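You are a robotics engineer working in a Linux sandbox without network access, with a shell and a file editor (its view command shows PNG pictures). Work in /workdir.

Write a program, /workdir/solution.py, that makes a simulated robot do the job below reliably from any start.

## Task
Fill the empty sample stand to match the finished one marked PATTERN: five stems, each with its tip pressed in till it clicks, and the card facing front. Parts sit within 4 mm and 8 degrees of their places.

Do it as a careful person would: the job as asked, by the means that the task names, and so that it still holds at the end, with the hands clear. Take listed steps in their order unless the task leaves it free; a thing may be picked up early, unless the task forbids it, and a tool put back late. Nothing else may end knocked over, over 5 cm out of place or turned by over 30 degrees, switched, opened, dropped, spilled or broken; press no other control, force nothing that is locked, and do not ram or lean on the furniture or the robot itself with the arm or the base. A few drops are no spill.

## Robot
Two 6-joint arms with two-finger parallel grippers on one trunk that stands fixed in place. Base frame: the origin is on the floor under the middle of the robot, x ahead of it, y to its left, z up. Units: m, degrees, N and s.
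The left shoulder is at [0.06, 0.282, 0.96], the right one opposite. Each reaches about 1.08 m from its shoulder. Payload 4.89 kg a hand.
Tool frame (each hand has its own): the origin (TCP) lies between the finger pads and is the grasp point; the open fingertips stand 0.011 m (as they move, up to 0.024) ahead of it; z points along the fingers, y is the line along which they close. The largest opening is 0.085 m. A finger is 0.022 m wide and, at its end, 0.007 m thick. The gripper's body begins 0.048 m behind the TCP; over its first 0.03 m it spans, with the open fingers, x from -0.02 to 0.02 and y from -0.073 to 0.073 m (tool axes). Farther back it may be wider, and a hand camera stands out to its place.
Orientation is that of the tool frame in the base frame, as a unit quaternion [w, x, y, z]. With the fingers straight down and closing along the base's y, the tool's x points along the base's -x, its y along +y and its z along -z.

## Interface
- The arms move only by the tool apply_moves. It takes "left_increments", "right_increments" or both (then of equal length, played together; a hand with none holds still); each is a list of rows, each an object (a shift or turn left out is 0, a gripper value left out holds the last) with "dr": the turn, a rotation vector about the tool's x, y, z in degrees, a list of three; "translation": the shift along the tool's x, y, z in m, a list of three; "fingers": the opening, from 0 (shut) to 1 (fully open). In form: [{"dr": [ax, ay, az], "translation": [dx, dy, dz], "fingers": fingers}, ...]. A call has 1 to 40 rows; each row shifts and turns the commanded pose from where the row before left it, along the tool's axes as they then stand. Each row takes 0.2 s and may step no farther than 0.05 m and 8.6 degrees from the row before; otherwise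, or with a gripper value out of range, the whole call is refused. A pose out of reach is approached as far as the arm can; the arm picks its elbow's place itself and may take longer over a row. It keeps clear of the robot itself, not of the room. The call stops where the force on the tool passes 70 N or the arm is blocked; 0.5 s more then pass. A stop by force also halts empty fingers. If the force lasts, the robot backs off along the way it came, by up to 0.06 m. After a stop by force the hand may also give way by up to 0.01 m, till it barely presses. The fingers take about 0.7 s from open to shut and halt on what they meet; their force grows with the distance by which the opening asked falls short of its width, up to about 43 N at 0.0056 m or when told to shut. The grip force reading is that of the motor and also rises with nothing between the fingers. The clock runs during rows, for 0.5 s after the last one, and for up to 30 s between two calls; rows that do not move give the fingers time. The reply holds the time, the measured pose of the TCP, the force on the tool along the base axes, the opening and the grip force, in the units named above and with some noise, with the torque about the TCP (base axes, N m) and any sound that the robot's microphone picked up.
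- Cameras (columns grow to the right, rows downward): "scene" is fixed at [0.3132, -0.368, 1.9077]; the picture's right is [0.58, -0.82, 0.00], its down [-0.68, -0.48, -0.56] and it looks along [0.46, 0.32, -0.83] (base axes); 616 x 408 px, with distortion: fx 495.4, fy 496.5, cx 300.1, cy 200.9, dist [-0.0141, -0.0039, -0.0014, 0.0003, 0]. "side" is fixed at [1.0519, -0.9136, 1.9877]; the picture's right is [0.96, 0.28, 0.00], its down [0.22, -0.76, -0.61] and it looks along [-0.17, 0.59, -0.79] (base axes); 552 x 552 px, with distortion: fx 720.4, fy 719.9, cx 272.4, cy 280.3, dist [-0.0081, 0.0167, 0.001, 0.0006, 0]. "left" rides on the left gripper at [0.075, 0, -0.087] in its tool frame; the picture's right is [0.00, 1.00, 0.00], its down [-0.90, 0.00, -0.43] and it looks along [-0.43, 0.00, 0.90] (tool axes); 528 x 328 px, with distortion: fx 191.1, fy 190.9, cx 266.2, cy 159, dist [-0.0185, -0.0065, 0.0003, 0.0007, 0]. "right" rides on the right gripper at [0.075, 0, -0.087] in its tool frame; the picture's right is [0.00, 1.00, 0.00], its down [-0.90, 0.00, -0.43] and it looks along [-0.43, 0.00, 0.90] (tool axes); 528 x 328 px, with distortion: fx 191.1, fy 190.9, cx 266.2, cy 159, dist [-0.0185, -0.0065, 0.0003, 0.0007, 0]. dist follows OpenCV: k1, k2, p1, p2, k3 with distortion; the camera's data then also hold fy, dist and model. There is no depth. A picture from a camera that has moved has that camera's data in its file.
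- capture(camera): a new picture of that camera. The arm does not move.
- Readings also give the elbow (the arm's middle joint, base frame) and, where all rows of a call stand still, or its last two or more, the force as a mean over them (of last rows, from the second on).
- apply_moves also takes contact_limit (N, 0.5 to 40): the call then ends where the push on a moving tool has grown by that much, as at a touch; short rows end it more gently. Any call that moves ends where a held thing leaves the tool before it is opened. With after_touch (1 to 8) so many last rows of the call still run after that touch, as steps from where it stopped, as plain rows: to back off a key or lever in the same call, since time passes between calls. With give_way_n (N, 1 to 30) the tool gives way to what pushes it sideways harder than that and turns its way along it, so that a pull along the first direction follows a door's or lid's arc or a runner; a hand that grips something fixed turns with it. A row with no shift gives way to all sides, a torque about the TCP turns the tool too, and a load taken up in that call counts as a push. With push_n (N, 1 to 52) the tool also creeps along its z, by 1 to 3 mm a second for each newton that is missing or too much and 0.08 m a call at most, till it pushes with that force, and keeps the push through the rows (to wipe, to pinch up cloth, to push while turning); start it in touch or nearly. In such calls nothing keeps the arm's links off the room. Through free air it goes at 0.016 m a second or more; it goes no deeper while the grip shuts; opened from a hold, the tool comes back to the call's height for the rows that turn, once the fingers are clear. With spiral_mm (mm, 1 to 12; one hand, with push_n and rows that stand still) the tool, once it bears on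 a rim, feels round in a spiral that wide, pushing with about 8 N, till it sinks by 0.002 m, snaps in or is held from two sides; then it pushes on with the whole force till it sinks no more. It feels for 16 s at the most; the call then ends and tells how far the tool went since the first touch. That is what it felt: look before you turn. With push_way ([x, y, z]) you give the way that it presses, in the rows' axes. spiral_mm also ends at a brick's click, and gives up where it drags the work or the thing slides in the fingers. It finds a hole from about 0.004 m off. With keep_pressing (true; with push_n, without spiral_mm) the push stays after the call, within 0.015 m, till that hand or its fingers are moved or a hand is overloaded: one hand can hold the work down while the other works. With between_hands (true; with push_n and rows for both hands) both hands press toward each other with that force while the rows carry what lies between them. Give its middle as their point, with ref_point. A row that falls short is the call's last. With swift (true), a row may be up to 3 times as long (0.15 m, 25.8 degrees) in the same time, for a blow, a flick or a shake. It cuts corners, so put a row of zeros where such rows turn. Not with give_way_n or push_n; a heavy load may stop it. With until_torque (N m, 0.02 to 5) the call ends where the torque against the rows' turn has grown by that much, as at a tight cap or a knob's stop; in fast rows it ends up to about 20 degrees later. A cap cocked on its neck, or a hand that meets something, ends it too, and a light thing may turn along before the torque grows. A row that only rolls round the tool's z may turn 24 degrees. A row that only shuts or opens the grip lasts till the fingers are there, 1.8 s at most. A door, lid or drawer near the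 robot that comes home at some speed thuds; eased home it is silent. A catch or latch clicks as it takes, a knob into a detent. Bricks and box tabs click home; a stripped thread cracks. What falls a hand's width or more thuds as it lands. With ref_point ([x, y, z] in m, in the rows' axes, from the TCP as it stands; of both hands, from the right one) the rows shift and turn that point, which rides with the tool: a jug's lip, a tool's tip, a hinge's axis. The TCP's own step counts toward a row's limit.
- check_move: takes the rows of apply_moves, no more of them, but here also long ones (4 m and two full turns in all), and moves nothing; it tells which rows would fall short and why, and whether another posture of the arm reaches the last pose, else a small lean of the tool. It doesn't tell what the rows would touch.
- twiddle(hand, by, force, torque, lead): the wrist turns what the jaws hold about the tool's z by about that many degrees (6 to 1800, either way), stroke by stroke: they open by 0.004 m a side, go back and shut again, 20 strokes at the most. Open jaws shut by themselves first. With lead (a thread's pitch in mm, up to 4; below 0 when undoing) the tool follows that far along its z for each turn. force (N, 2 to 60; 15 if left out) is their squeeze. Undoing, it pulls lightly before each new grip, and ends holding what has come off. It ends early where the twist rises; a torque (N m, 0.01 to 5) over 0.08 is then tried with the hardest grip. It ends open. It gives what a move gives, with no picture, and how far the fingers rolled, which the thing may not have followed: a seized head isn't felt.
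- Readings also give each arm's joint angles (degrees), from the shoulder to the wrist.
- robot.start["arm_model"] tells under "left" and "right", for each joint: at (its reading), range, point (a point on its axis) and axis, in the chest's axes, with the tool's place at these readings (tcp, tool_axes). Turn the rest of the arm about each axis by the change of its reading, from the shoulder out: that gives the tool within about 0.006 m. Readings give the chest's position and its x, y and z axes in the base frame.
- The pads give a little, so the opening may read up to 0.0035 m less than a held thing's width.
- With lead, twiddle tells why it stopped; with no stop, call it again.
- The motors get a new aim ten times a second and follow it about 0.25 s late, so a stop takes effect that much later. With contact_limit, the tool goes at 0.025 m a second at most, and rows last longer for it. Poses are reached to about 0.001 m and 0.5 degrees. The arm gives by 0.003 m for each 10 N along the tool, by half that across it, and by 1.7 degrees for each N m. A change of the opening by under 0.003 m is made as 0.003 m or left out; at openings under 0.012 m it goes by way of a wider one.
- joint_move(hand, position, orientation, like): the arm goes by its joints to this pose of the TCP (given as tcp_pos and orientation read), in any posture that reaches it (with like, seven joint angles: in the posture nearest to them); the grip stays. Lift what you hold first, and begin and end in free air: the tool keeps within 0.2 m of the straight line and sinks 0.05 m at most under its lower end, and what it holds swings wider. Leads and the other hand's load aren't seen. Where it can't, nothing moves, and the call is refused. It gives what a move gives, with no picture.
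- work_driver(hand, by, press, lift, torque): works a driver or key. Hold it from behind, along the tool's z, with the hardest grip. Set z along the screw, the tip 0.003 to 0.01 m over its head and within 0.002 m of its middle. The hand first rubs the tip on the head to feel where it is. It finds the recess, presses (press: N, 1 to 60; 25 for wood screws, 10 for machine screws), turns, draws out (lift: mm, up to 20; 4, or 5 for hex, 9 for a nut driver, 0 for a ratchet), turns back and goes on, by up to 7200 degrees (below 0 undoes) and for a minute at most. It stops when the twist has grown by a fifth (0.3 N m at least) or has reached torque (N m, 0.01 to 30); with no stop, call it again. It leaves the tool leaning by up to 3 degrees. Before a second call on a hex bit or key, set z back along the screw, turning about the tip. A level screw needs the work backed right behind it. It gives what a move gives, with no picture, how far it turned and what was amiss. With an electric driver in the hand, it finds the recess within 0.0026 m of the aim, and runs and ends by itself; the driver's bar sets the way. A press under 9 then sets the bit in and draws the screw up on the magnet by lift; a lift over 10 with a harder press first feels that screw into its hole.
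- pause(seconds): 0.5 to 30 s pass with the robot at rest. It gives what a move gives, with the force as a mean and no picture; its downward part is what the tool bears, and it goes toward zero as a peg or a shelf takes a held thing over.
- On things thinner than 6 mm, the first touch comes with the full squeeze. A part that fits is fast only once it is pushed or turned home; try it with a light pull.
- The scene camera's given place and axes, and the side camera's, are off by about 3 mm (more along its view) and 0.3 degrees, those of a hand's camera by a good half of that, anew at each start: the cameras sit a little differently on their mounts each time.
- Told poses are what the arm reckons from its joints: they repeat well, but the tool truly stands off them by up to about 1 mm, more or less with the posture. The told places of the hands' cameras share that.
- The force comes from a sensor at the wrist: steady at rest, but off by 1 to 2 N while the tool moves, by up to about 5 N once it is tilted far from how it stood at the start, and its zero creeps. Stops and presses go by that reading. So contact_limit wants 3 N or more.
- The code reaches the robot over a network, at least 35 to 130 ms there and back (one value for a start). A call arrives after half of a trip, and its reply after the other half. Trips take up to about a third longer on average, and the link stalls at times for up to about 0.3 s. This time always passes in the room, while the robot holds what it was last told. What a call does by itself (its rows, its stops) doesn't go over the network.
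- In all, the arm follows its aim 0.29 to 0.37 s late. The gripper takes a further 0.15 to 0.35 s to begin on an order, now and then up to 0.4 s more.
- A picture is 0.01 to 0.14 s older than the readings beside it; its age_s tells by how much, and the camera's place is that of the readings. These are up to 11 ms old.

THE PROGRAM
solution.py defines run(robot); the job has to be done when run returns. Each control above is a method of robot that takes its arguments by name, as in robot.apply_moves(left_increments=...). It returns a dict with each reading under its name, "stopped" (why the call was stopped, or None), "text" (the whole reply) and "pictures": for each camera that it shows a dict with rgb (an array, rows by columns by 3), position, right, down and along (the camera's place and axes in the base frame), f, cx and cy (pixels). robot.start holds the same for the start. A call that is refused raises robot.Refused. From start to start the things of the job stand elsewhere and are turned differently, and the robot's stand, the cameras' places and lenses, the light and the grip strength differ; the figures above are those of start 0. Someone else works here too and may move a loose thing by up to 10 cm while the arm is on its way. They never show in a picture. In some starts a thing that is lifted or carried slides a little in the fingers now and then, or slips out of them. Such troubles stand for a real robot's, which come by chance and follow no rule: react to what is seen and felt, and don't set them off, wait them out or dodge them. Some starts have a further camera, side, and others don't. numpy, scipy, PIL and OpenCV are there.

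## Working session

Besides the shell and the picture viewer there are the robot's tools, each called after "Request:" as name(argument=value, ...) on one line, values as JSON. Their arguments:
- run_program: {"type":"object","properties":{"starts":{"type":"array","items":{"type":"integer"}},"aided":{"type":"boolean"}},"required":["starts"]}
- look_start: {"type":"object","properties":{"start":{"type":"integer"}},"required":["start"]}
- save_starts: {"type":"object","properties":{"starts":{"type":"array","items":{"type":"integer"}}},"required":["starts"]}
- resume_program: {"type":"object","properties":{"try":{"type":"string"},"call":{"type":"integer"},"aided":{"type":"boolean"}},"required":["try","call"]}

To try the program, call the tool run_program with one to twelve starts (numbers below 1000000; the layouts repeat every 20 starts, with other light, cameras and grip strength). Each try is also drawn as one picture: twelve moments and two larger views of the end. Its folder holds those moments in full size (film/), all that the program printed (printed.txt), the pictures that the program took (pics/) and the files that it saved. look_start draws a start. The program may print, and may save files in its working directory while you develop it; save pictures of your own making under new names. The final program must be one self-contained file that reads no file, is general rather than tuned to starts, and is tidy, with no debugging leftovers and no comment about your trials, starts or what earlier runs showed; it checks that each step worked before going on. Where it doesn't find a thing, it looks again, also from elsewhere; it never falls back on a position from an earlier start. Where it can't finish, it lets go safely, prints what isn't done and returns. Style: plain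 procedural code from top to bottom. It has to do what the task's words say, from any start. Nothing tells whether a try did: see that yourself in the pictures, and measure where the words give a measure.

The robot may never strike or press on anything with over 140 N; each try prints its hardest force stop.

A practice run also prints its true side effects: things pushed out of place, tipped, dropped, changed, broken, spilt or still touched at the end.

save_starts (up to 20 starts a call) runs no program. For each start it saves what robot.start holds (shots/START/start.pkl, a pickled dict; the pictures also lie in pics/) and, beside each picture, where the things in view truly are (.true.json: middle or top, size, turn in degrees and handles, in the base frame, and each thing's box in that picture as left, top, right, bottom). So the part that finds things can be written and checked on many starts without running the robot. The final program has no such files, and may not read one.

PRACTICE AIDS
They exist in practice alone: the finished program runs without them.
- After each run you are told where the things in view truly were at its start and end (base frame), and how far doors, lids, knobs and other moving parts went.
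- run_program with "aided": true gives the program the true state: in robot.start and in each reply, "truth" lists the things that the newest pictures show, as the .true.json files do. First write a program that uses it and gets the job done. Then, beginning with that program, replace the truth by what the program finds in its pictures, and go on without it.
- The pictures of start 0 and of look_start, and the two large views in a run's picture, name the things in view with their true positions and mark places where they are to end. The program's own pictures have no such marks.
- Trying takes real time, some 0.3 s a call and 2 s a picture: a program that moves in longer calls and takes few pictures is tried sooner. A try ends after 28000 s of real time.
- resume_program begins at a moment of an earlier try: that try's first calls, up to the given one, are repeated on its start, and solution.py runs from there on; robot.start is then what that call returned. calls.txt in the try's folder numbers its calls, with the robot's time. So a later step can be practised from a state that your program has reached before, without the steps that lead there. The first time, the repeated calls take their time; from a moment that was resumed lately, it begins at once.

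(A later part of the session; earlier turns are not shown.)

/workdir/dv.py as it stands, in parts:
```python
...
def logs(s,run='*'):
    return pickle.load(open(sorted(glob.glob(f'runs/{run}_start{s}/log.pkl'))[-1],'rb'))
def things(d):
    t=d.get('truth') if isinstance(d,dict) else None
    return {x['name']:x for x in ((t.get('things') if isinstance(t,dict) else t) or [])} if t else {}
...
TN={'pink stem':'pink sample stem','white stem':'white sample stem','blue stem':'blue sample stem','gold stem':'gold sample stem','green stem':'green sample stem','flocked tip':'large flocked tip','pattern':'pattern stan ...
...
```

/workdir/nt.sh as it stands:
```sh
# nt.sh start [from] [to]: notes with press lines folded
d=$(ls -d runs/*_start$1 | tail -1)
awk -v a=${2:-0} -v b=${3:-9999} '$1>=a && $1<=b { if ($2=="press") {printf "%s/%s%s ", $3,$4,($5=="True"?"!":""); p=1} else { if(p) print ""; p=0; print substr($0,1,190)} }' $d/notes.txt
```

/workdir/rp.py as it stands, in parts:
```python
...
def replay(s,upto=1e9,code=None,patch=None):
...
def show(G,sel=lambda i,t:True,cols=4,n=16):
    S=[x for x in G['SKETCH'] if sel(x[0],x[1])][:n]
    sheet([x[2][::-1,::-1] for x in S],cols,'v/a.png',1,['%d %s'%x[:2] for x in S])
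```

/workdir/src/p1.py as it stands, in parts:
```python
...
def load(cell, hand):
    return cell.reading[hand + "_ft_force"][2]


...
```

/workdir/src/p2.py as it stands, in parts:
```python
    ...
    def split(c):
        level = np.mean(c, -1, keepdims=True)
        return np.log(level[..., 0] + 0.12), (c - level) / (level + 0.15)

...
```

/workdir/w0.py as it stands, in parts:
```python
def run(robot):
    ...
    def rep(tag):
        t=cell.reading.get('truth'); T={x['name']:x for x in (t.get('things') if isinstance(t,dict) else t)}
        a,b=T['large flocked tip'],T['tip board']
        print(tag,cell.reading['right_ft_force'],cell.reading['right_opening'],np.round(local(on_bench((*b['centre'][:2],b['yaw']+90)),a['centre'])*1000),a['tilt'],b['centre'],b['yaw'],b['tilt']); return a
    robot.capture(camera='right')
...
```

Request:
run_program(starts=[121,143,124,128,149,130,133,137,138,139], aided=true)

```text
start 121: the program ran to its end; ended at 862 s after 459 calls; force stops 0; side effects: none; picture: runs/026_start121/film.png
truly, at the start (base frame, m): empty sample stand middle [0.9, -0.026, 0.765], turned -91.0 degrees; header card middle [0.907, -0.28, 0.808], turned -91.0 degrees; pink sample stem middle [0.76, 0.177, 0.784], turned -83.0 degrees; white sample stem middle [0.742, 0.315, 0.784], turned -83.0 degrees; blue sample stem middle [0.765, 0.131, 0.784], turned -83.0 degrees; gold sample stem middle [0.748, 0.269, 0.784], turned -83.0 degrees; green sample stem middle [0.754, 0.223, 0.784], turned -83.0 degrees; mascara brush middle [0.945, -0.347, 0.754], turned -42.0 degrees; silicone tip middle [0.835, -0.456, 0.756], turned -117.0 degrees; large flocked tip middle [0.832, -0.321, 0.774], turned -91.0 degrees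; steel ball tip middle [0.832, -0.279, 0.771], turned -91.0 degrees; lip brush middle [0.813, -0.127, 0.754], turned -156.0 degrees; stem board middle [0.754, 0.223, 0.756], turned -83.0 degrees; pattern stand middle [0.893, 0.244, 0.803], turned -92.0 degrees; tip board middle [0.867, -0.28, 0.765], turned -91.0 degrees
truly, at the end (base frame, m): empty sample stand middle [0.899, -0.024, 0.765], turned -91.0 degrees; header card middle [0.922, -0.024, 0.813], turned -91.0 degrees; pink sample stem middle [0.886, 0.06, 0.785], turned -137.0 degrees; white sample stem middle [0.885, 0.018, 0.785], turned -98.0 degrees; blue sample stem middle [0.885, -0.024, 0.785], turned -96.0 degrees; gold sample stem middle [0.884, -0.066, 0.785], turned -101.0 degrees; green sample stem middle [0.883, -0.108, 0.785], turned -98.0 degrees; mascara brush middle [0.886, 0.06, 0.824], turned 72.0 degrees; silicone tip middle [0.885, 0.018, 0.821], turned -160.0 degrees; large flocked tip middle [0.885, -0.024, 0.822], turned -47.0 degrees; steel ball tip middle [0.884, -0.066, 0.819], turned -46.0 degrees; lip brush middle [0.883, -0.108, 0.824], turned -114.0 degrees; tip tray middle [0.795, 0.619, 0.757], turned 0.0 degrees
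truly, parts that move: right press trigger slides from 0 (shut) to 3 (open) mm: -0 at the start, -0 to -0 on the way, -0 at the end; staking pin slides from 0 (shut) to 6 (open) mm: -0 at the start, -0 to -0 on the way, -0 at the end
Setback: the mascara brush is no longer where it was
The stand matches the pattern.

start 143: the program ran to its end; ended at 789 s after 415 calls; force stops 0; side effects: none; picture: runs/026_start143/film.png
truly, at the start (base frame, m): empty sample stand middle [0.78, 0.044, 0.765], turned -89.0 degrees; header card middle [0.803, -0.208, 0.808], turned -86.0 degrees; pink sample stem middle [0.675, 0.247, 0.784], turned -93.0 degrees; white sample stem middle [0.682, 0.385, 0.784], turned -93.0 degrees; blue sample stem middle [0.672, 0.201, 0.784], turned -93.0 degrees; gold sample stem middle [0.679, 0.339, 0.784], turned -93.0 degrees; green sample stem middle [0.677, 0.293, 0.784], turned -93.0 degrees; mascara brush middle [0.673, -0.395, 0.754], turned -170.0 degrees; silicone tip middle [0.598, -0.371, 0.756], turned -123.0 degrees; large flocked tip middle [0.732, -0.255, 0.774], turned -86.0 degrees; steel ball tip middle [0.729, -0.213, 0.771], turned -86.0 degrees; lip brush middle [0.688, 0.146, 0.754], turned -85.0 degrees; stem board middle [0.677, 0.293, 0.756], turned -93.0 degrees; pattern stand middle [0.795, 0.33, 0.803], turned -98.0 degrees; flocked tip middle [0.673, 0.646, 0.757], turned -97.0 degrees; flocked tip middle [0.687, 0.653, 0.757], turned -111.0 degrees
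truly, at the end (base frame, m): empty sample stand middle [0.78, 0.045, 0.765], turned -90.0 degrees; header card middle [0.799, 0.044, 0.813], turned -90.0 degrees; pink sample stem middle [0.766, 0.129, 0.785], turned -137.0 degrees; white sample stem middle [0.766, 0.087, 0.785], turned -106.0 degrees; blue sample stem middle [0.766, 0.045, 0.785], turned -131.0 degrees; gold sample stem middle [0.766, 0.003, 0.785], turned -106.0 degrees; green sample stem middle [0.767, -0.039, 0.785], turned -107.0 degrees; mascara brush middle [0.766, 0.129, 0.824], turned -155.0 degrees; silicone tip middle [0.766, 0.087, 0.821], turned -116.0 degrees; large flocked tip middle [0.766, 0.045, 0.822], turned -40.0 degrees; steel ball tip middle [0.766, 0.003, 0.819], turned -18.0 degrees; lip brush middle [0.767, -0.039, 0.824], turned -66.0 degrees; flocked tip middle [0.673, 0.646, 0.757], turned -97.0 degrees; flocked tip middle [0.687, 0.653, 0.757], turned -111.0 degrees; tip tray middle [0.695, 0.669, 0.757], turned 0.0 degrees; stem board middle [0.677, 0.293, 0.756], turned -93.0 degrees
truly, parts that move: right press trigger slides from 0 (shut) to 3 (open) mm: -0 at the start, -0 to -0 on the way, -0 at the end; staking pin slides from 0 (shut) to 6 (open) mm: -0 at the start, -0 to -0 on the way, -0 at the end
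Setback: the lip brush is no longer where it was
The stand matches the pattern.

start 124: the program ran to its end; ended at 1003 s after 551 calls; force stops 0; side effects: head flock is still touched; picture: runs/026_start124/film.png
truly, at the start (base frame, m): empty sample stand middle [0.876, 0.028, 0.765], turned -93.0 degrees; header card middle [0.906, -0.23, 0.808], turned -90.0 degrees; pink sample stem middle [0.771, 0.25, 0.784], turned -91.0 degrees; white sample stem middle [0.774, 0.389, 0.784], turned -91.0 degrees; blue sample stem middle [0.77, 0.204, 0.784], turned -91.0 degrees; gold sample stem middle [0.773, 0.343, 0.784], turned -91.0 degrees; green sample stem middle [0.772, 0.297, 0.784], turned -91.0 degrees; silicone tip middle [0.836, -0.441, 0.756], turned -50.0 degrees; large flocked tip middle [0.831, -0.272, 0.774], turned -90.0 degrees; steel ball tip middle [0.831, -0.23, 0.771], turned -90.0 degrees; lip brush middle [0.723, -0.122, 0.754], turned -159.0 degrees; tip board middle [0.866, -0.23, 0.765], turned -90.0 degrees; stem board middle [0.772, 0.297, 0.756], turned -91.0 degrees
truly, at the end (base frame, m): empty sample stand middle [0.875, 0.029, 0.765], turned -93.0 degrees; header card middle [0.906, -0.23, 0.808], turned -90.0 degrees; pink sample stem middle [0.865, 0.114, 0.785], turned -140.0 degrees; white sample stem middle [0.863, 0.072, 0.785], turned -136.0 degrees; blue sample stem middle [0.879, 0.028, 0.781], turned -100.0 degrees; gold sample stem middle [0.859, -0.013, 0.785], turned -109.0 degrees; green sample stem middle [0.857, -0.054, 0.785], turned -134.0 degrees; mascara brush middle [1.003, -0.109, 0.754], turned 133.0 degrees; silicone tip middle [0.863, 0.072, 0.821], turned -161.0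 degrees; large flocked tip middle [0.866, 0.032, 0.873], turned -71.0 degrees; steel ball tip middle [0.831, -0.23, 0.771], turned -90.0 degrees; lip brush middle [0.723, -0.122, 0.754], turned -159.0 degrees; right press trigger middle [0.998, 0.123, 0.785], slid to -0.0 (shut 0.0, open 0.003); staking pin middle [1.035, 0.055, 0.796], slid to -0.0 (shut 0.0, open 0.006); staking pin middle [1.035, 0.189, 0.796], slid to -0.0 (shut 0.0, open 0.006); pattern stand middle [0.9, 0.31, 0.803], turned -93.0 degrees
truly, parts that move: right press trigger slides from 0 (shut) to 3 (open) mm: -0 at the start, -0 to -0 on the way, -0 at the end; staking pin slides from 0 (shut) to 6 (open) mm: -0 at the start, -0 to -0 on the way, -0 at the end
Setback: the white stem slipped out of the fingers
Setback: the blue stem slipped out of the fingers
Setback: the flocked tip would not go in
Setback: the flocked tip would not go in

start 128: the program ran to its end; ended at 1123 s after 594 calls; force stops 0; side effects: none; picture: runs/026_start128/film.png
truly, at the start (base frame, m): empty sample stand middle [0.855, 0.007, 0.765], turned -85.0 degrees; header card middle [0.854, -0.232, 0.808], turned -89.0 degrees; pink sample stem middle [0.717, 0.243, 0.784], turned -91.0 degrees; white sample stem middle [0.718, 0.381, 0.784], turned -91.0 degrees; blue sample stem middle [0.716, 0.197, 0.784], turned -91.0 degrees; gold sample stem middle [0.717, 0.335, 0.784], turned -91.0 degrees; green sample stem middle [0.717, 0.289, 0.784], turned -91.0 degrees; mascara brush middle [0.743, -0.296, 0.754], turned -157.0 degrees; silicone tip middle [0.781, -0.318, 0.773], turned -89.0 degrees; large flocked tip middle [0.78, -0.276, 0.774], turned -89.0 degrees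; steel ball tip middle [0.779, -0.234, 0.771], turned -89.0 degrees; lip brush middle [0.89, -0.178, 0.754], turned -118.0 degrees; stem board middle [0.717, 0.289, 0.756], turned -91.0 degrees; pattern stand middle [0.838, 0.284, 0.803], turned -99.0 degrees; tip board middle [0.814, -0.233, 0.765], turned -89.0 degrees; applicator wand middle [0.959, 0.486, 0.763], turned 179.0 degrees
truly, at the end (base frame, m): empty sample stand middle [0.856, 0.007, 0.765], turned -85.0 degrees; header card middle [0.856, -0.231, 0.808], turned -88.0 degrees; pink sample stem middle [0.835, 0.089, 0.785], turned -130.0 degrees; white sample stem middle [0.838, 0.048, 0.785], turned -100.0 degrees; blue sample stem middle [0.843, 0.005, 0.785], turned -100.0 degrees; gold sample stem middle [0.845, -0.036, 0.785], turned -102.0 degrees; green sample stem middle [0.85, -0.078, 0.785], turned -101.0 degrees; mascara brush middle [0.835, 0.089, 0.824], turned 25.0 degrees; silicone tip middle [0.838, 0.048, 0.821], turned -39.0 degrees; large flocked tip middle [0.843, 0.005, 0.822], turned -38.0 degrees; steel ball tip middle [0.721, -0.038, 0.754], turned -97.0 degrees; lip brush middle [0.89, -0.178, 0.754], turned -118.0 degrees; stem board middle [0.717, 0.289, 0.756], turned -91.0 degrees; pattern stand middle [0.838, 0.284, 0.803], turned -99.0 degrees; right press trigger middle [0.948, 0.123, 0.785], slid to -0.0 (shut 0.0, open 0.003); staking pin middle [0.985, 0.189, 0.796], slid to -0.0 (shut 0.0, open 0.006)
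truly, parts that move: staking pin slides from 0 (shut) to 6 (open) mm: -0 at the start, -0 to -0 on the way, -0 at the end; right press trigger slides from 0 (shut) to 3 (open) mm: -0 at the start, -0 to -0 on the way, -0 at the end
Setback: the steel ball tip would not go in
Setback: the steel ball tip slipped out of the fingers
Setback: the steel ball tip slipped out of the fingers
Setback: the lip brush is no longer where it was

start 149: the program ran to its end; ended at 978 s after 508 calls; force stops 0; side effects: header card is still touched; head ball is still touched; picture: runs/026_start149/film.png
truly, at the start (base frame, m): empty sample stand middle [0.763, -0.012, 0.765], turned -83.0 degrees; header card middle [0.806, -0.28, 0.808], turned -90.0 degrees; pink sample stem middle [0.666, 0.195, 0.784], turned -79.0 degrees; white sample stem middle [0.639, 0.331, 0.784], turned -79.0 degrees; blue sample stem middle [0.675, 0.149, 0.784], turned -79.0 degrees; gold sample stem middle [0.648, 0.285, 0.784], turned -79.0 degrees; green sample stem middle [0.657, 0.24, 0.784], turned -79.0 degrees; mascara brush middle [0.655, 0.011, 0.754], turned 132.0 degrees; silicone tip middle [0.694, -0.44, 0.756], turned 35.0 degrees; large flocked tip middle [0.668, -0.385, 0.755], turned -144.0 degrees; steel ball tip middle [0.731, -0.28, 0.771], turned -90.0 degrees; lip brush middle [0.653, -0.317, 0.754], turned -146.0 degrees; tip board middle [0.766, -0.28, 0.765], turned -90.0 degrees; stem board middle [0.657, 0.24, 0.756], turned -79.0 degrees; pattern stand middle [0.787, 0.283, 0.803], turned -95.0 degrees; finished wand middle [0.947, -0.297, 0.763], turned 96.0 degrees
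truly, at the end (base frame, m): empty sample stand middle [0.762, -0.008, 0.765], turned -83.0 degrees; header card middle [0.781, -0.007, 0.813], turned -83.0 degrees; pink sample stem middle [0.738, 0.073, 0.785], turned -117.0 degrees; white sample stem middle [0.743, 0.032, 0.785], turned -85.0 degrees; blue sample stem middle [0.748, -0.01, 0.785], turned -87.0 degrees; gold sample stem middle [0.753, -0.051, 0.785], turned -85.0 degrees; green sample stem middle [0.74, -0.091, 0.782], turned -75.0 degrees; mascara brush middle [0.738, 0.073, 0.824], turned -147.0 degrees; silicone tip middle [0.743, 0.032, 0.821], turned -109.0 degrees; large flocked tip middle [0.748, -0.01, 0.822], turned -152.0 degrees; steel ball tip middle [0.753, -0.051, 0.819], turned -38.0 degrees; lip brush middle [0.653, -0.317, 0.754], turned -146.0 degrees; tip board middle [0.766, -0.28, 0.765], turned -90.0 degrees; finished wand middle [0.947, -0.231, 0.763], turned 88.0 degrees; right press trigger middle [0.898, 0.073, 0.785], slid to -0.0 (shut 0.0, open 0.003); finished wand middle [0.947, -0.264, 0.763], turned 92.0 degrees
truly, parts that move: right press trigger slides from 0 (shut) to 3 (open) mm: -0 at the start, -0 to -0 on the way, -0 at the end; staking pin slides from 0 (shut) to 6 (open) mm: -0 at the start, -0 to -0 on the way, -0 at the end
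Setback: the green stem slipped out of the fingers
Setback: the green stem is no longer where it was
Setback: the fingers missed the flocked tip
Setback: something is in the way of the green stem

start 130: the program ran to its end; ended at 1287 s after 623 calls; force stops 0; side effects: none; picture: runs/026_start130/film.png
truly, at the start (base frame, m): empty sample stand middle [0.699, -0.056, 0.765], turned -87.0 degrees; header card middle [0.757, -0.348, 0.808], turned -86.0 degrees; pink sample stem middle [0.617, 0.146, 0.784], turned -88.0 degrees; white sample stem middle [0.612, 0.284, 0.784], turned -88.0 degrees; blue sample stem middle [0.618, 0.099, 0.784], turned -88.0 degrees; gold sample stem middle [0.614, 0.238, 0.784], turned -88.0 degrees; green sample stem middle [0.615, 0.192, 0.784], turned -88.0 degrees; mascara brush middle [0.776, -0.121, 0.754], turned -123.0 degrees; silicone tip middle [0.709, -0.483, 0.756], turned -6.0 degrees; large flocked tip middle [0.685, -0.395, 0.774], turned -86.0 degrees; steel ball tip middle [0.682, -0.354, 0.771], turned -86.0 degrees; lip brush middle [0.769, -0.197, 0.754], turned -176.0 degrees; stem board middle [0.615, 0.192, 0.756], turned -88.0 degrees; tip board middle [0.717, -0.351, 0.765], turned -86.0 degrees; pattern stand middle [0.739, 0.226, 0.803], turned -83.0 degrees; finished wand middle [0.897, -0.281, 0.763], turned 88.0 degrees
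truly, at the end (base frame, m): empty sample stand middle [0.701, -0.056, 0.765], turned -86.0 degrees; header card middle [0.723, -0.055, 0.813], turned -86.0 degrees; pink sample stem middle [0.681, 0.027, 0.785], turned -129.0 degrees; white sample stem middle [0.684, -0.015, 0.785], turned -100.0 degrees; blue sample stem middle [0.687, -0.057, 0.785], turned -100.0 degrees; gold sample stem middle [0.69, -0.099, 0.785], turned -100.0 degrees; green sample stem middle [0.692, -0.141, 0.785], turned -102.0 degrees; mascara brush middle [0.776, -0.121, 0.754], turned -123.0 degrees; silicone tip middle [0.684, -0.015, 0.821], turned 161.0 degrees; large flocked tip middle [0.687, -0.057, 0.822], turned -34.0 degrees; steel ball tip middle [0.69, -0.099, 0.819], turned -37.0 degrees; lip brush middle [0.692, -0.141, 0.824], turned -108.0 degrees; flocked tip middle [0.614, 0.579, 0.757], turned -67.0 degrees; tip tray middle [0.645, 0.569, 0.757], turned 0.0 degrees; flocked tip middle [0.646, 0.588, 0.757], turned 109.0 degrees; flocked tip middle [0.669, 0.58, 0.757], turned 152.0 degrees
truly, parts that move: right press trigger slides from 0 (shut) to 3 (open) mm: -0 at the start, -0 to -0 on the way, -0 at the end; staking pin slides from 0 (shut) to 6 (open) mm: -0 at the start, -0 to -0 on the way, -0 at the end
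Setback: the lip brush is no longer where it was
Setback: the mascara brush is no longer where it was
Not done: mascara brush

start 133: the program ran to its end; ended at 904 s after 454 calls; force stops 0; side effects: none; picture: runs/026_start133/film.png
truly, at the start (base frame, m): empty sample stand middle [0.803, -0.083, 0.765], turned -79.0 degrees; header card middle [0.806, -0.38, 0.808], turned -90.0 degrees; pink sample stem middle [0.667, 0.096, 0.784], turned -93.0 degrees; white sample stem middle [0.675, 0.234, 0.784], turned -93.0 degrees; blue sample stem middle [0.665, 0.05, 0.784], turned -93.0 degrees; gold sample stem middle [0.672, 0.188, 0.784], turned -93.0 degrees; green sample stem middle [0.67, 0.142, 0.784], turned -93.0 degrees; mascara brush middle [0.609, -0.273, 0.754], turned 154.0 degrees; silicone tip middle [0.646, -0.533, 0.756], turned -129.0 degrees; large flocked tip middle [0.731, -0.422, 0.774], turned -90.0 degrees; steel ball tip middle [0.731, -0.38, 0.771], turned -90.0 degrees; lip brush middle [0.698, -0.523, 0.754], turned -40.0 degrees; stem board middle [0.67, 0.142, 0.756], turned -93.0 degrees; tip board middle [0.766, -0.38, 0.765], turned -90.0 degrees; pattern stand middle [0.793, 0.171, 0.803], turned -99.0 degrees; flocked tip middle [0.654, 0.507, 0.757], turned -71.0 degrees
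truly, at the end (base frame, m): empty sample stand middle [0.805, -0.083, 0.765], turned -79.0 degrees; header card middle [0.826, -0.079, 0.813], turned -79.0 degrees; pink sample stem middle [0.775, -0.003, 0.785], turned -126.0 degrees; white sample stem middle [0.783, -0.044, 0.785], turned -96.0 degrees; blue sample stem middle [0.791, -0.086, 0.785], turned -93.0 degrees; gold sample stem middle [0.799, -0.126, 0.785], turned -122.0 degrees; green sample stem middle [0.807, -0.168, 0.785], turned -96.0 degrees; mascara brush middle [0.775, -0.003, 0.824], turned -142.0 degrees; silicone tip middle [0.783, -0.044, 0.821], turned -135.0 degrees; large flocked tip middle [0.791, -0.086, 0.822], turned -58.0 degrees; lip brush middle [0.807, -0.168, 0.824], turned -146.0 degrees; flocked tip middle [0.654, 0.507, 0.757], turned -71.0 degrees; flocked tip middle [0.664, 0.529, 0.757], turned -67.0 degrees; tip tray middle [0.695, 0.519, 0.757], turned 0.0 degrees; flocked tip middle [0.696, 0.538, 0.757], turned 109.0 degrees; mobile phone middle [0.7, 0.6, 0.754], turned -87.0 degrees
truly, parts that move: right press trigger slides from 0 (shut) to 3 (open) mm: -0 at the start, -0 to -0 on the way, -0 at the end; staking pin slides from 0 (shut) to 6 (open) mm: -0 at the start, -0 to -0 on the way, -0 at the end
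Setback: the flocked tip slipped out of the fingers
Setback: the steel ball tip slipped out of the fingers
Setback: the fingers missed the steel ball tip
The stand matches the pattern.

start 137: the program ran to its end; ended at 1178 s after 575 calls; force stops 0; side effects: none; picture: runs/026_start137/film.png
truly, at the start (base frame, m): empty sample stand middle [0.849, 0.047, 0.765], turned -77.0 degrees; header card middle [0.853, -0.234, 0.808], turned -87.0 degrees; pink sample stem middle [0.719, 0.252, 0.784], turned -88.0 degrees; white sample stem middle [0.714, 0.39, 0.784], turned -88.0 degrees; blue sample stem middle [0.721, 0.206, 0.784], turned -88.0 degrees; gold sample stem middle [0.716, 0.344, 0.784], turned -88.0 degrees; green sample stem middle [0.718, 0.298, 0.784], turned -88.0 degrees; mascara brush middle [0.724, 0.086, 0.754], turned -144.0 degrees; large flocked tip middle [0.78, -0.28, 0.774], turned -87.0 degrees; steel ball tip middle [0.778, -0.238, 0.771], turned -87.0 degrees; lip brush middle [0.697, -0.227, 0.754], turned -151.0 degrees; stem board middle [0.718, 0.298, 0.756], turned -88.0 degrees; flocked tip middle [0.704, 0.657, 0.757], turned -71.0 degrees; flocked tip middle [0.737, 0.653, 0.757], turned -111.0 degrees; flocked tip middle [0.694, 0.678, 0.757], turned -6.0 degrees; pattern stand middle [0.854, 0.334, 0.803], turned -87.0 degrees
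truly, at the end (base frame, m): empty sample stand middle [0.849, 0.046, 0.765], turned -77.0 degrees; header card middle [0.871, 0.052, 0.813], turned -77.0 degrees; pink sample stem middle [0.817, 0.126, 0.785], turned -120.0 degrees; white sample stem middle [0.826, 0.084, 0.785], turned -90.0 degrees; blue sample stem middle [0.835, 0.044, 0.785], turned -90.0 degrees; gold sample stem middle [0.844, 0.002, 0.785], turned -90.0 degrees; green sample stem middle [0.854, -0.038, 0.785], turned -91.0 degrees; mascara brush middle [0.817, 0.126, 0.824], turned 130.0 degrees; silicone tip middle [0.78, -0.343, 0.756], turned -77.0 degrees; large flocked tip middle [0.835, 0.044, 0.822], turned -29.0 degrees; steel ball tip middle [0.844, 0.002, 0.819], turned -29.0 degrees; lip brush middle [0.854, -0.038, 0.824], turned -100.0 degrees; flocked tip middle [0.704, 0.657, 0.757], turned -71.0 degrees; flocked tip middle [0.694, 0.678, 0.757], turned -6.0 degrees; flocked tip middle [0.714, 0.679, 0.757], turned -67.0 degrees; flocked tip middle [0.737, 0.653, 0.757], turned -111.0 degrees
truly, parts that move: right press trigger slides from 0 (shut) to 3 (open) mm: -0 at the start, -0 to -0 on the way, -0 at the end; staking pin slides from 0 (shut) to 6 (open) mm: -0 at the start, -0 to -0 on the way, -0 at the end
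Setback: the fingers missed the silicone tip
Setback: the fingers missed the silicone tip
Setback: the silicone tip is no longer where it was
Not done: silicone tip

start 138: the program ran to its end; ended at 844 s after 432 calls; force stops 0; side effects: none; picture: runs/026_start138/film.png
truly, at the start (base frame, m): empty sample stand middle [0.853, -0.114, 0.765], turned -103.0 degrees; header card middle [0.902, -0.37, 0.808], turned -90.0 degrees; pink sample stem middle [0.763, 0.098, 0.784], turned -92.0 degrees; white sample stem middle [0.768, 0.236, 0.784], turned -92.0 degrees; blue sample stem middle [0.761, 0.052, 0.784], turned -92.0 degrees; gold sample stem middle [0.766, 0.19, 0.784], turned -92.0 degrees; green sample stem middle [0.764, 0.144, 0.784], turned -92.0 degrees; large flocked tip middle [0.827, -0.413, 0.774], turned -90.0 degrees; steel ball tip middle [0.827, -0.371, 0.771], turned -90.0 degrees; lip brush middle [0.765, -0.086, 0.754], turned -28.0 degrees; stem board middle [0.764, 0.144, 0.756], turned -92.0 degrees; tip board middle [0.862, -0.37, 0.765], turned -90.0 degrees; pattern stand middle [0.885, 0.176, 0.803], turned -85.0 degrees
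truly, at the end (base frame, m): empty sample stand middle [0.852, -0.113, 0.765], turned -104.0 degrees; header card middle [0.874, -0.118, 0.813], turned -104.0 degrees; pink sample stem middle [0.858, -0.028, 0.785], turned -151.0 degrees; white sample stem middle [0.849, -0.069, 0.785], turned -120.0 degrees; blue sample stem middle [0.839, -0.109, 0.785], turned -120.0 degrees; gold sample stem middle [0.829, -0.15, 0.785], turned -120.0 degrees; green sample stem middle [0.819, -0.191, 0.785], turned -120.0 degrees; mascara brush middle [0.948, -0.347, 0.754], turned 167.0 degrees; silicone tip middle [0.849, -0.069, 0.821], turned -166.0 degrees; large flocked tip middle [0.839, -0.109, 0.822], turned -59.0 degrees; steel ball tip middle [0.829, -0.15, 0.819], turned -59.0 degrees; lip brush middle [0.819, -0.191, 0.824], turned -127.0 degrees; flocked tip middle [0.744, 0.528, 0.757], turned -6.0 degrees; flocked tip middle [0.781, 0.523, 0.757], turned -70.0 degrees; tip tray middle [0.795, 0.519, 0.757], turned 0.0 degrees; flocked tip middle [0.796, 0.538, 0.757], turned 109.0 degrees
truly, parts that move: right press trigger slides from 0 (shut) to 3 (open) mm: -0 at the start, -0 to -0 on the way, -0 at the end; staking pin slides from 0 (shut) to 6 (open) mm: -0 at the start, -0 to -0 on the way, -0 at the end
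Not done: mascara brush

start 139: the program ran to its end; ended at 1144 s after 587 calls; force stops 0; side effects: none; picture: runs/026_start139/film.png
truly, at the start (base frame, m): empty sample stand middle [0.791, -0.074, 0.765], turned -96.0 degrees; header card middle [0.798, -0.325, 0.808], turned -92.0 degrees; pink sample stem middle [0.666, 0.129, 0.784], turned -79.0 degrees; white sample stem middle [0.64, 0.265, 0.784], turned -79.0 degrees; blue sample stem middle [0.674, 0.084, 0.784], turned -79.0 degrees; gold sample stem middle [0.649, 0.22, 0.784], turned -79.0 degrees; green sample stem middle [0.657, 0.175, 0.784], turned -79.0 degrees; mascara brush middle [0.662, -0.251, 0.754], turned -143.0 degrees; silicone tip middle [0.721, -0.407, 0.773], turned -92.0 degrees; large flocked tip middle [0.722, -0.365, 0.774], turned -92.0 degrees; steel ball tip middle [0.723, -0.323, 0.771], turned -92.0 degrees; lip brush middle [0.844, -0.238, 0.754], turned -6.0 degrees; pattern stand middle [0.803, 0.216, 0.803], turned -84.0 degrees; stem board middle [0.657, 0.175, 0.756], turned -79.0 degrees; tip board middle [0.758, -0.324, 0.765], turned -92.0 degrees; applicator wand middle [0.909, 0.386, 0.763], turned 179.0 degrees
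truly, at the end (base frame, m): empty sample stand middle [0.79, -0.073, 0.765], turned -96.0 degrees; header card middle [0.812, -0.075, 0.813], turned -96.0 degrees; pink sample stem middle [0.785, 0.013, 0.785], turned -130.0 degrees; white sample stem middle [0.78, -0.029, 0.785], turned -98.0 degrees; blue sample stem middle [0.776, -0.071, 0.785], turned -100.0 degrees; gold sample stem middle [0.771, -0.113, 0.785], turned -98.0 degrees; green sample stem middle [0.767, -0.155, 0.785], turned -100.0 degrees; mascara brush middle [0.785, 0.013, 0.824], turned -168.0 degrees; silicone tip middle [0.78, -0.029, 0.821], turned -54.0 degrees; large flocked tip middle [0.776, -0.071, 0.822], turned -53.0 degrees; steel ball tip middle [0.771, -0.113, 0.819], turned -56.0 degrees; lip brush middle [0.767, -0.155, 0.824], turned -163.0 degrees; tip tray middle [0.695, 0.569, 0.757], turned 0.0 degrees; flocked tip middle [0.737, 0.558, 0.757], turned -75.0 degrees; mobile phone middle [0.7, 0.65, 0.754], turned -87.0 degrees; tip board middle [0.758, -0.324, 0.765], turned -92.0 degrees
truly, parts that move: right press trigger slides from 0 (shut) to 3 (open) mm: -0 at the start, -0 to -0 on the way, -0 at the end; staking pin slides from 0 (shut) to 6 (open) mm: -0 at the start, -0 to -0 on the way, -0 at the end
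Setback: the lip brush is no longer where it was
The stand matches the pattern.
```

```bash
cd /workdir; cat > ev.py <<'E'
# events of a run: jumps of things that the hands did not hold, setbacks
from rp import *
NAMES={v:k for k,v in TN.items()}
for d in sorted(glob.glob(f'runs/{sys.argv[1]}_start*')):
    if len(sys.argv)>2 and d.split('start')[1] not in sys.argv[2:]: continue
    L=pickle.load(open(d+'/log.pkl','rb')); N=open(d+'/notes.txt').read().split('\n'); T={}; out=[]; tcp={}
    for i,(n,k,r) in enumerate(L):
        if not isinstance(r,dict): continue
        prev=dict(tcp)
        for h in('left','right'):
            if h+'_tcp_pos' in r: tcp[h]=(np.array(r[h+'_tcp_pos']),r[h+'_opening'])
        for a,t in things(r).items():
            if not(a in NAMES or a in('mascara brush','silicone tip','steel ball tip','lip brush','tip board','stem board')): continue
            c=np.array(t['centre']); held=any(np.linalg.norm(c-p)<0.065 and 0.001<o<0.013 for p,o in tcp.values())
            if a in T and not held and np.linalg.norm(c-T[a][0])>0.006 and not(T[a][1] and t['tilt']<8 and c[2]>0.775):
                out.append((i,'%s %s %s->%s tilt %d'%('fell' if T[a][1] else 'JUMP',NAMES.get(a,a),T[a][0],c,t['tilt'])))
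            T[a]=(c,held)
    out+=[(int(l.split()[0]),l.split(None,1)[1][:80]) for l in N if 'SETBACK' in l or 'END' in l]
    print(d[-3:]); [print('  ',*o) for o in sorted(out)]
E
python3 ev.py 026
```

```text
121
   373 SETBACK the mascara brush is no longer where it was
   459 END real 534.3 cpu 42.4 sim 862.3
124
   40 JUMP mascara brush [ 0.931 -0.12   0.754]->[ 0.985 -0.112  0.754] tilt 94
   44 JUMP mascara brush [ 0.985 -0.112  0.754]->[ 1.003 -0.109  0.754] tilt 94
   79 SETBACK the white stem slipped out of the fingers
   133 SETBACK the blue stem slipped out of the fingers
   133 fell blue stem [0.861 0.028 0.842]->[0.879 0.028 0.782] tilt 68
   385 SETBACK the flocked tip would not go in
   390 fell flocked tip [ 0.755 -0.043  0.761]->[ 0.761 -0.039  0.755] tilt 91
   551 END real 562.4 cpu 39.1 sim 1003.4
   551 SETBACK the flocked tip would not go in
128
   487 SETBACK the steel ball tip would not go in
   489 SETBACK the steel ball tip slipped out of the fingers
   489 fell steel ball tip [ 0.846 -0.034  0.879]->[ 0.76  -0.062  0.754] tilt 79
   569 SETBACK the steel ball tip slipped out of the fingers
   569 fell steel ball tip [ 0.76  -0.063  0.78 ]->[ 0.721 -0.038  0.754] tilt 79
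   594 END real 677.2 cpu 57.9 sim 1123.0
   594 SETBACK the lip brush is no longer where it was
130
   249 SETBACK the lip brush is no longer where it was
   378 SETBACK the mascara brush is no longer where it was
   623 END real 711.2 cpu 89.8 sim 1287.4
133
   218 SETBACK the flocked tip slipped out of the fingers
   218 fell flocked tip [ 0.731 -0.423  0.775]->[ 0.68  -0.41   0.755] tilt 86
   284 SETBACK the steel ball tip slipped out of the fingers
   284 fell steel ball tip [ 0.731 -0.38   0.796]->[ 0.698 -0.319  0.754] tilt 80
   312 SETBACK the fingers missed the steel ball tip
   454 END real 552.7 cpu 50.5 sim 903.6
137
   442 JUMP silicone tip [ 0.799 -0.361  0.756]->[ 0.789 -0.354  0.756] tilt 103
   443 SETBACK the fingers missed the silicone tip
   470 JUMP silicone tip [ 0.789 -0.354  0.756]->[ 0.78  -0.343  0.756] tilt 88
   470 JUMP tip board [ 0.813 -0.234  0.765]->[ 0.815 -0.223  0.765] tilt 0
   471 SETBACK the fingers missed the silicone tip
   554 SETBACK the silicone tip is no longer where it was
   575 END real 666.8 cpu 80.0 sim 1178.3
138
   432 END real 524.0 cpu 49.5 sim 843.9
139
   30 JUMP mascara brush [ 0.662 -0.251  0.754]->[ 0.672 -0.309  0.754] tilt 94
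   482 JUMP lip brush [ 0.845 -0.238  0.754]->[ 0.845 -0.238  0.762] tilt 88
   483 JUMP lip brush [ 0.845 -0.238  0.762]->[ 0.844 -0.238  0.776] tilt 88
   484 JUMP lip brush [ 0.844 -0.238  0.776]->[ 0.657 -0.174  0.791] tilt 88
   485 JUMP lip brush [ 0.657 -0.174  0.791]->[ 0.658 -0.174  0.754] tilt 88
   488 JUMP lip brush [ 0.658 -0.174  0.755]->[ 0.658 -0.174  0.775] tilt 88
   489 JUMP lip brush [ 0.658 -0.174  0.775]->[ 0.693 -0.062  0.754] tilt 87
   490 SETBACK the lip brush is no longer where it was
   587 END real 663.6 cpu 55.4 sim 1144.2
143
   309 fell lip brush [ 0.654 -0.06   0.788]->[ 0.672 -0.051  0.754] tilt 87
   312 JUMP lip brush [ 0.672 -0.051  0.754]->[ 0.657 -0.103  0.754] tilt 87
   313 SETBACK the lip brush is no longer where it was
   415 END real 505.6 cpu 39.5 sim 789.2
149
   222 SETBACK the green stem slipped out of the fingers
   222 fell green stem [ 0.757 -0.092  0.803]->[ 0.74  -0.091  0.782] tilt 63
   245 SETBACK the green stem is no longer where it was
   365 SETBACK the fingers missed the flocked tip
   508 END real 594.5 cpu 59.8 sim 978.3
   508 SETBACK something is in the way of the green stem
```

```bash
cd /workdir; sh nt.sh 124 29 60 | cut -c1-170; python3 - <<'E'
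from rp import *
L=logs(124,'026')
for i in list(range(36,45))+[77,78,79]+list(range(129,134)):
    n,k,r=L[i]; T=things(r); t=T.get('mascara brush' if i<50 else 'white sample stem' if i<100 else 'blue sample stem')
    print(i,n,[len(v) for v in k.values() if isinstance(v,list)],r.get('left_tcp_pos'),r.get('right_tcp_pos'),t and (t['centre'],t['tilt']),r.get('heard'),(r.get('stopped') or '')[:20])
L=logs(149,'026')
for i in range(214,223):
    n,k,r=L[i]; T=things(r); t=T.get('green sample stem')
    print(i,n,[len(v) for v in k.values() if isinstance(v,list)],r.get('left_tcp_pos'),r.get('left_ft_force'),t and (t['centre'],t['tilt']),r.get('heard'),(r.get('stopped') or '')[:60])
E
```

```text
29 spot pattern [0.915 0.308 -3.6] 2.0 0.721
29 spot stand [0.875 0.028 -3.3] 0.738 0.946
29 spot tip board [0.865 -0.231 0.204] 0.884 0.650
29 spot stem board [0.772 0.296 -1.5] 0.985 0.700
29 pattern [[pink stem 0 0.414] [white stem 1 0.493] [blue stem 2 0.457] [gold stem 3 0.440] [green stem 4 0.483] [lip brush 4 0.614] [mascara brush 0 0.603] [silicone ti
29 standing [[pin 3 0.540] [whi 0 0.631] [blu 4 0.503] [gol 1 0.589] [gre 2 0.573] [lip 0 0.028] [mas 4 0.028] [sil 1 0.024] [flo 3 0.575] [ste 2 0.538]]
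31 loose silicone tip 0.690 [0.836 -0.441 0.750] None [[lip brush 0.128] [mascara brush 0.049] [silicone tip 0.625]]
31 settle silicone tip [[1.1 0.786] [0.933 0.650]]
33 loose lip brush 0.582 [0.722 -0.122 0.750] None [[lip brush 0.716] [mascara brush 0.044]]
33 settle lip brush [[1.1 0.679] [0.933 0.383]]
35 loose mascara brush 0.360 [0.933 -0.128 0.750] None [[mascara brush 0.153]]
38 loose mascara brush 0.256 [0.870 0.117 0.769] stand [[mascara brush 0.220]]
41 loose mascara brush 0.248 [0.864 -0.056 0.769] stand [[mascara brush 0.292]]
41 settle mascara brush [[0.187 0.290] [0.201 0.300]]
44 sight pink stem 0.623 [0.000 0.000 0.000]
47 pick pink stem left False 0.071
48 width 6.4
49 lift -0.800
54 goal pink stem 0.667 0.688 [-0.235 0.713 -0.616] [-0.001 0.074 0.061] [1.2 0.561 0.595]
57 held pink stem 1.7 0 0.704 [0.566 -0.319 0.183] [-0.538 -0.351 0.000]
60 held pink stem 1.6 0 0.687 [0.614 -0.286 0.109] [-0.371 -0.273 0.000]
36 apply_moves [27] [0.4504, 0.4998, 0.9999] [0.4502, -0.4994, 1.0] ([0.931, -0.12, 0.754], 94) None 
37 apply_moves [25] [0.9056, 0.1522, 0.8305] [0.4503, -0.4993, 1.0] ([0.931, -0.12, 0.754], 94) None 
38 capture [] None None ([0.931, -0.12, 0.754], 94) None 
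39 apply_moves [25] [0.4503, 0.4993, 0.9999] [0.4502, -0.4997, 0.9999] ([0.931, -0.12, 0.754], 94) None 
40 apply_moves [26] [0.4504, 0.4993, 0.9999] [0.8993, -0.091, 0.8286] ([0.985, -0.112, 0.754], 94) None 
41 capture [] None None None None 
42 apply_moves [26] [0.4504, 0.4995, 0.9998] [0.4498, -0.4999, 0.9999] None None 
43 apply_moves [18] [0.7562, 0.2506, 0.8557] [0.45, -0.4998, 0.9999] None None 
44 capture [] None None ([1.003, -0.109, 0.754], 94) None 
77 apply_moves [5] [0.7595, 0.3875, 0.8254] [0.4502, -0.5013, 0.9974] ([0.774, 0.388, 0.794], 0) None 
78 apply_moves [6] [0.7595, 0.3872, 0.8405] [0.4502, -0.5013, 0.9974] ([0.774, 0.388, 0.809], 0) None 
79 apply_moves [19] [0.7765, 0.3285, 0.9336] [0.4502, -0.5014, 0.9973] ([0.767, 0.385, 0.789], 0) None stopped in row 7 (le
129 apply_moves [15] [0.8472, 0.0323, 0.8732] [0.4477, -0.4977, 0.9981] ([0.861, 0.028, 0.842], 0) None 
130 apply_moves [24] [0.8473, 0.0323, 0.8732] [0.8931, -0.082, 0.8987] ([0.861, 0.028, 0.842], 0) None 
131 capture [] None None ([0.861, 0.028, 0.842], 0) None 
132 capture [] None None ([0.861, 0.028, 0.842], 0) None 
133 apply_moves [5] [0.8477, 0.0336, 0.8432] [0.8932, -0.0822, 0.8987] ([0.879, 0.028, 0.782], 68) None stopped in row 5 (le
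214 apply_moves [13] [0.7439, -0.0917, 0.8265] [-0.3, 0.5, 1.2] ([0.758, -0.093, 0.794], 1) None stopped in row 6 (left hand): the force on the tool changed 
215 apply_moves [5] [0.7448, -0.0908, 0.8349] [-0.1, 1.3, 0.5] ([0.759, -0.093, 0.803], 1) None 
216 apply_moves [4] [0.7457, -0.0933, 0.8321] [-0.1, 0.8, 1.1] ([0.76, -0.095, 0.8], 1) None 
217 apply_moves [13] [0.7455, -0.0934, 0.8282] [0.9, 1.1, 2.4] ([0.76, -0.095, 0.796], 1) None stopped in row 5 (left hand): the force on the tool changed 
218 apply_moves [5] [0.7455, -0.0935, 0.8348] [1.0, 0.5, 0.6] ([0.76, -0.095, 0.803], 1) None 
219 apply_moves [4] [0.7432, -0.0908, 0.8317] [0.2, 0.3, 1.6] ([0.758, -0.092, 0.799], 1) None 
220 apply_moves [13] [0.7434, -0.0916, 0.826] [0.6, 0.2, 0.7] ([0.758, -0.093, 0.794], 1) None stopped in row 6 (left hand): the force on the tool changed 
221 apply_moves [5] [0.7427, -0.0908, 0.8353] [0.6, 0.1, 1.0] ([0.757, -0.092, 0.803], 1) None 
222 apply_moves [6] [0.7454, -0.0912, 0.8736] [0.4, 0.3, 1.0] ([0.74, -0.091, 0.782], 63) None stopped in row 6 (left hand): the held thing left the tool; 
```

```bash
cd /workdir; sh nt.sh 149 180 222 | cut -c1-150 | grep -v lower | paste -s -d' ' | fold -w 220; echo; sh nt.sh 128 330 490 | cut -c1-130 | sed 's/steel ball tip//' | paste -s -d' ' | fold -w 220; for d in runs/026*; do echo -n "${d: -3}: "; awk '$2=="goal"{printf " %s",substr($3,1,2)} $2=="peck"{p=$3" "$4; n++; printf "."} ' $d/notes.txt; echo; done
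```

```text
184 sight green stem 0.562 [0.000 0.000 0.000] 187 pick green stem left False 0.171 188 width 6.5 189 lift -0.600 194 goal green stem 0.715 0.640 [0.181 -0.441 -0.392] [-0.011 0.004 0.003] [0.491 0.143 0.183] 197 held gr
een stem 1.4 0 0.584 [2.2 -0.263 0.417] [-0.238 -0.208 0.000] 200 held green stem 1.3 0 0.564 [0.851 -0.157 1.3] [-0.162 -1.1 -0.000] 203 held green stem 1.3 0 0.525 [1.1 -0.189 0.935] [-0.169 -1.6 -0.000] 204 peck [0.00
0 0.000] 207 peck [1.6 -0.400] 210 peck [-1.6 -0.400] 213 peck [0.000 1.2] 216 peck [0.000 -1.6] 219 peck [-2.0 1.2] 222 SETBACK the green stem slipped out of the fingers

330 pick  right False 0.265 331 width 12.5 332 lift -0.900 337 goal  0.502 0.558 [-0.009 0.628 0.506] [-0.124 0.165 0.000] [-0.460 0.121 0.033] 340 held  1.1 0 0.428 [2.6 0.360 0.379] [0.281 0.180 -0.000] 343 held  1.1 0
 0.459 [2.4 1.0 0.498] [1.4 0.143 0.000] 346 held  1.1 0 0.493 [2.7 1.1 0.271] [1.3 0.033 0.000] 347 peck [0.000 0.000] 3.7/4.8 4.4/4.5 6.1/4.3 6.4/3.3 7.9/2.8 8.1/1.9 8.1/1.1 9.2/0.150 9.4/-0.950 10.8/-1.2 11.9/-1.1 12.
8/-1.8 13.0/-3.1 13.0/-4.1 13. 365 peck [1.6 -0.400] 4.4/6.5 5.8/6.4 7.5/6.4 9.0/6.4  372 peck [-1.6 -0.400] -0.100/4.1 0.300/2.8 0.400/1.7 0.200/0.776 0.200/-0.324 0.400/-2.0  381 peck [2.8 0.800] 2.6/6.8 4.3/6.6 4.8/5.
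4 5.9/5.4 7.5/5.0 -0.200/-0.532 -0.300/-1.6 0.100/-2.5  392 peck [3.2 -1.2] 0.700/3.6 0.300/2.7 0.300/1.6 0.500/0.468 0.200/-0.632 0.300/-1.4 0.600/-3.7  402 peck [1.6 3.2] -0.300/3.8 0.000/2.8 -0.100/1.6 0.300/-0.232 0.
100/-1.1 0.000/-2.1  413 goal  0.508 0.547 [-0.253 0.951 0.580] [-0.245 -0.070 0.000] [-0.447 0.141 0.096] 416 held  0.814 0 0.394 [1.8 0.241 7.7] [-0.263 -1.4 0.000] 419 held  0.832 0 0.431 [1.6 0.331 7.8] [0.180 -1.0 0
.000] 420 peck [0.000 0.000] -0.400/4.0 -0.200/2.8 -0.300/0.999 0.800/0.326 2.3/0.126 4.0/0.067 8.0/-0.099 9.8/-0.162  431 peck [-4.4 0.000] 0.400/3.8 0.200/2.7 0.200/1.1 1.2/0.126 2.7/0.026 4.0/-0.143 5.8/-0.199 8.9/0.0
38  442 peck [4.4 0.000] 0.300/3.6 0.400/2.5 0.300/1.6 0.500/0.299 0.100/-1.2 0.000/-2.3  451 peck [0.000 0.000] 0.400/3.7 0.400/2.8 0.400/1.7 1.4/0.226 2.8/0.026 4.8/-0.033 6.6/-0.138 8.5/-0.199  462 peck [-2.0 -3.6] 3.
0/4.7 3.7/4.5 5.3/4.2 6.9/3.8 8.0/2.7 9.0/2.5 10.8/2.4 12.4/2.2 14.1/2.1 15.1/1.5 14.4/-0.167 14.6/-1.2 10.0/-6.0  478 peck [-2.0 3.6] 0.200/3.4 0.300/2.3 0.200/1.3 0.500/0.399 0.100/-0.601 0.400/-2.5  487 SETBACK the  w
ould not go in 489 HEARD thud 489 SETBACK the  slipped out of the fingers
121:  pi.. wh. bl...... bl... go. gr. si. fl. st. li. ca. ma.
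124:  pi... wh. bl go. gr. si. fl...... fl...... fl...... fl......
128:  pi. wh...... wh. bl. go. gr. ma. si. fl. st...... st......
130:  pi. wh. bl. go. gr. si. fl. st. li... ca.
133:  pi. wh. bl. go. gr. ma. si. fl. li. st. ca.
137:  pi. wh. bl. go. gr.... ma. fl. st. li. ca.
138:  pi. wh. bl. go. gr. si. fl. st. li. ca.
139:  pi. wh...... wh... bl... go...... go... gr. si. fl. st. ca.... ma. li...
143:  pi. wh. bl. go.... gr... ma. si. fl. st. li. ca...
149:  pi. wh...... wh.... bl. go...... gr...... ma. si. fl. st. ca......
```

```bash
cd /workdir; python3 - <<'E'
from rp import *
L=logs(128,'026')
for i in list(range(346,366)):
    n,k,r=L[i]; T=things(r); t=T.get('steel ball tip'); s=T.get('gold sample stem')
    print(i,r.get('right_tcp_pos'),r.get('right_ft_force'),r.get('right_opening'),r.get('right_gripper_force'),t and (t['centre'],t['tilt']),s and (s['centre'],s['tilt']),r.get('heard'))
for d in sorted(glob.glob('runs/02[06]*')):
    L=pickle.load(open(d+'/log.pkl','rb')); print(d[-3:],int(np.median([r['right_gripper_force'] for n,k,r in L if n=='apply_moves' and 0.004<r['right_opening']<0.013] or [0])),end=' | ')
G=replay(128,upto=347); show(G,lambda i,t:i>=337,4)
E
```

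```text
346 None None None None ([0.847, -0.036, 0.837], 1) ([0.846, -0.036, 0.785], 0) None
347 [0.8358, -0.0501, 0.8505] [1.1, -0.7, -1.0] 0.0125 23.6 ([0.847, -0.036, 0.829], 1) ([0.846, -0.036, 0.785], 0) None
348 [0.836, -0.0501, 0.8458] [0.9, -0.4, 1.3] 0.0125 23.8 ([0.847, -0.036, 0.825], 1) ([0.846, -0.036, 0.785], 1) None
349 [0.8358, -0.0504, 0.845] [0.8, -0.4, 2.7] 0.0125 23.9 ([0.847, -0.036, 0.824], 1) ([0.846, -0.036, 0.785], 1) None
350 [0.8358, -0.0506, 0.8447] [0.7, -0.5, 3.4] 0.0125 24.3 ([0.847, -0.036, 0.824], 1) ([0.846, -0.036, 0.785], 1) None
351 [0.8358, -0.0506, 0.8444] [0.5, -0.6, 5.1] 0.0125 23.5 ([0.847, -0.036, 0.823], 1) ([0.847, -0.036, 0.785], 1) None
352 [0.8359, -0.0505, 0.8434] [0.5, -0.3, 5.4] 0.0125 24.0 ([0.847, -0.037, 0.822], 1) ([0.847, -0.036, 0.785], 1) None
353 [0.836, -0.0506, 0.8429] [0.5, -0.3, 6.9] 0.0125 23.5 ([0.847, -0.037, 0.822], 1) ([0.847, -0.036, 0.785], 1) None
354 [0.8363, -0.0508, 0.842] [1.0, -0.5, 7.1] 0.0125 23.6 ([0.847, -0.037, 0.821], 3) ([0.846, -0.036, 0.784], 0) None
355 [0.8367, -0.0515, 0.8412] [1.6, -0.6, 7.1] 0.0119 23.4 ([0.846, -0.037, 0.821], 8) ([0.846, -0.036, 0.785], 1) None
356 [0.8356, -0.0513, 0.8402] [1.6, -1.1, 8.2] 0.0119 24.2 ([0.846, -0.037, 0.821], 9) ([0.845, -0.036, 0.785], 2) None
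357 [0.8359, -0.0514, 0.8391] [1.6, -1.4, 8.4] 0.0116 23.2 ([0.846, -0.037, 0.821], 9) ([0.845, -0.036, 0.785], 2) None
358 [0.8364, -0.0514, 0.8389] [1.7, -1.3, 9.8] 0.0116 23.8 ([0.846, -0.037, 0.821], 9) ([0.846, -0.036, 0.784], 1) None
359 [0.8367, -0.0509, 0.8389] [1.3, -1.3, 10.9] 0.0116 23.4 ([0.846, -0.037, 0.821], 9) ([0.846, -0.035, 0.784], 2) None
360 [0.8361, -0.0513, 0.8382] [1.8, -1.4, 11.8] 0.0116 23.3 ([0.846, -0.037, 0.821], 10) ([0.845, -0.036, 0.784], 2) None
361 [0.8362, -0.0511, 0.8369] [1.3, -1.5, 12.0] 0.0113 24.1 ([0.846, -0.037, 0.821], 10) ([0.845, -0.035, 0.784], 2) None
362 [0.8367, -0.0517, 0.8359] [1.7, -1.3, 12.0] 0.0113 23.6 ([0.846, -0.037, 0.821], 10) ([0.845, -0.036, 0.784], 1) None
363 [0.8368, -0.0514, 0.8343] [1.5, -1.8, 12.6] 0.0113 23.4 ([0.846, -0.037, 0.821], 10) ([0.846, -0.035, 0.784], 1) None
364 [0.8353, -0.0511, 0.8453] [1.3, -0.7, -1.8] 0.0113 23.6 ([0.845, -0.037, 0.832], 10) ([0.845, -0.035, 0.794], 3) None
365 [0.8374, -0.0493, 0.8498] [1.1, -0.2, -1.2] 0.0113 23.8 ([0.847, -0.035, 0.836], 10) ([0.847, -0.034, 0.799], 3) None
120 30 | 125 39 | 127 41 | 131 37 | 132 0 | 134 25 | 135 32 | 136 41 | 121 34 | 124 28 | 128 23 | 130 26 | 133 32 | 137 32 | 138 27 | 139 24 | 143 44 | 149 42 | replay stops at 347
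```

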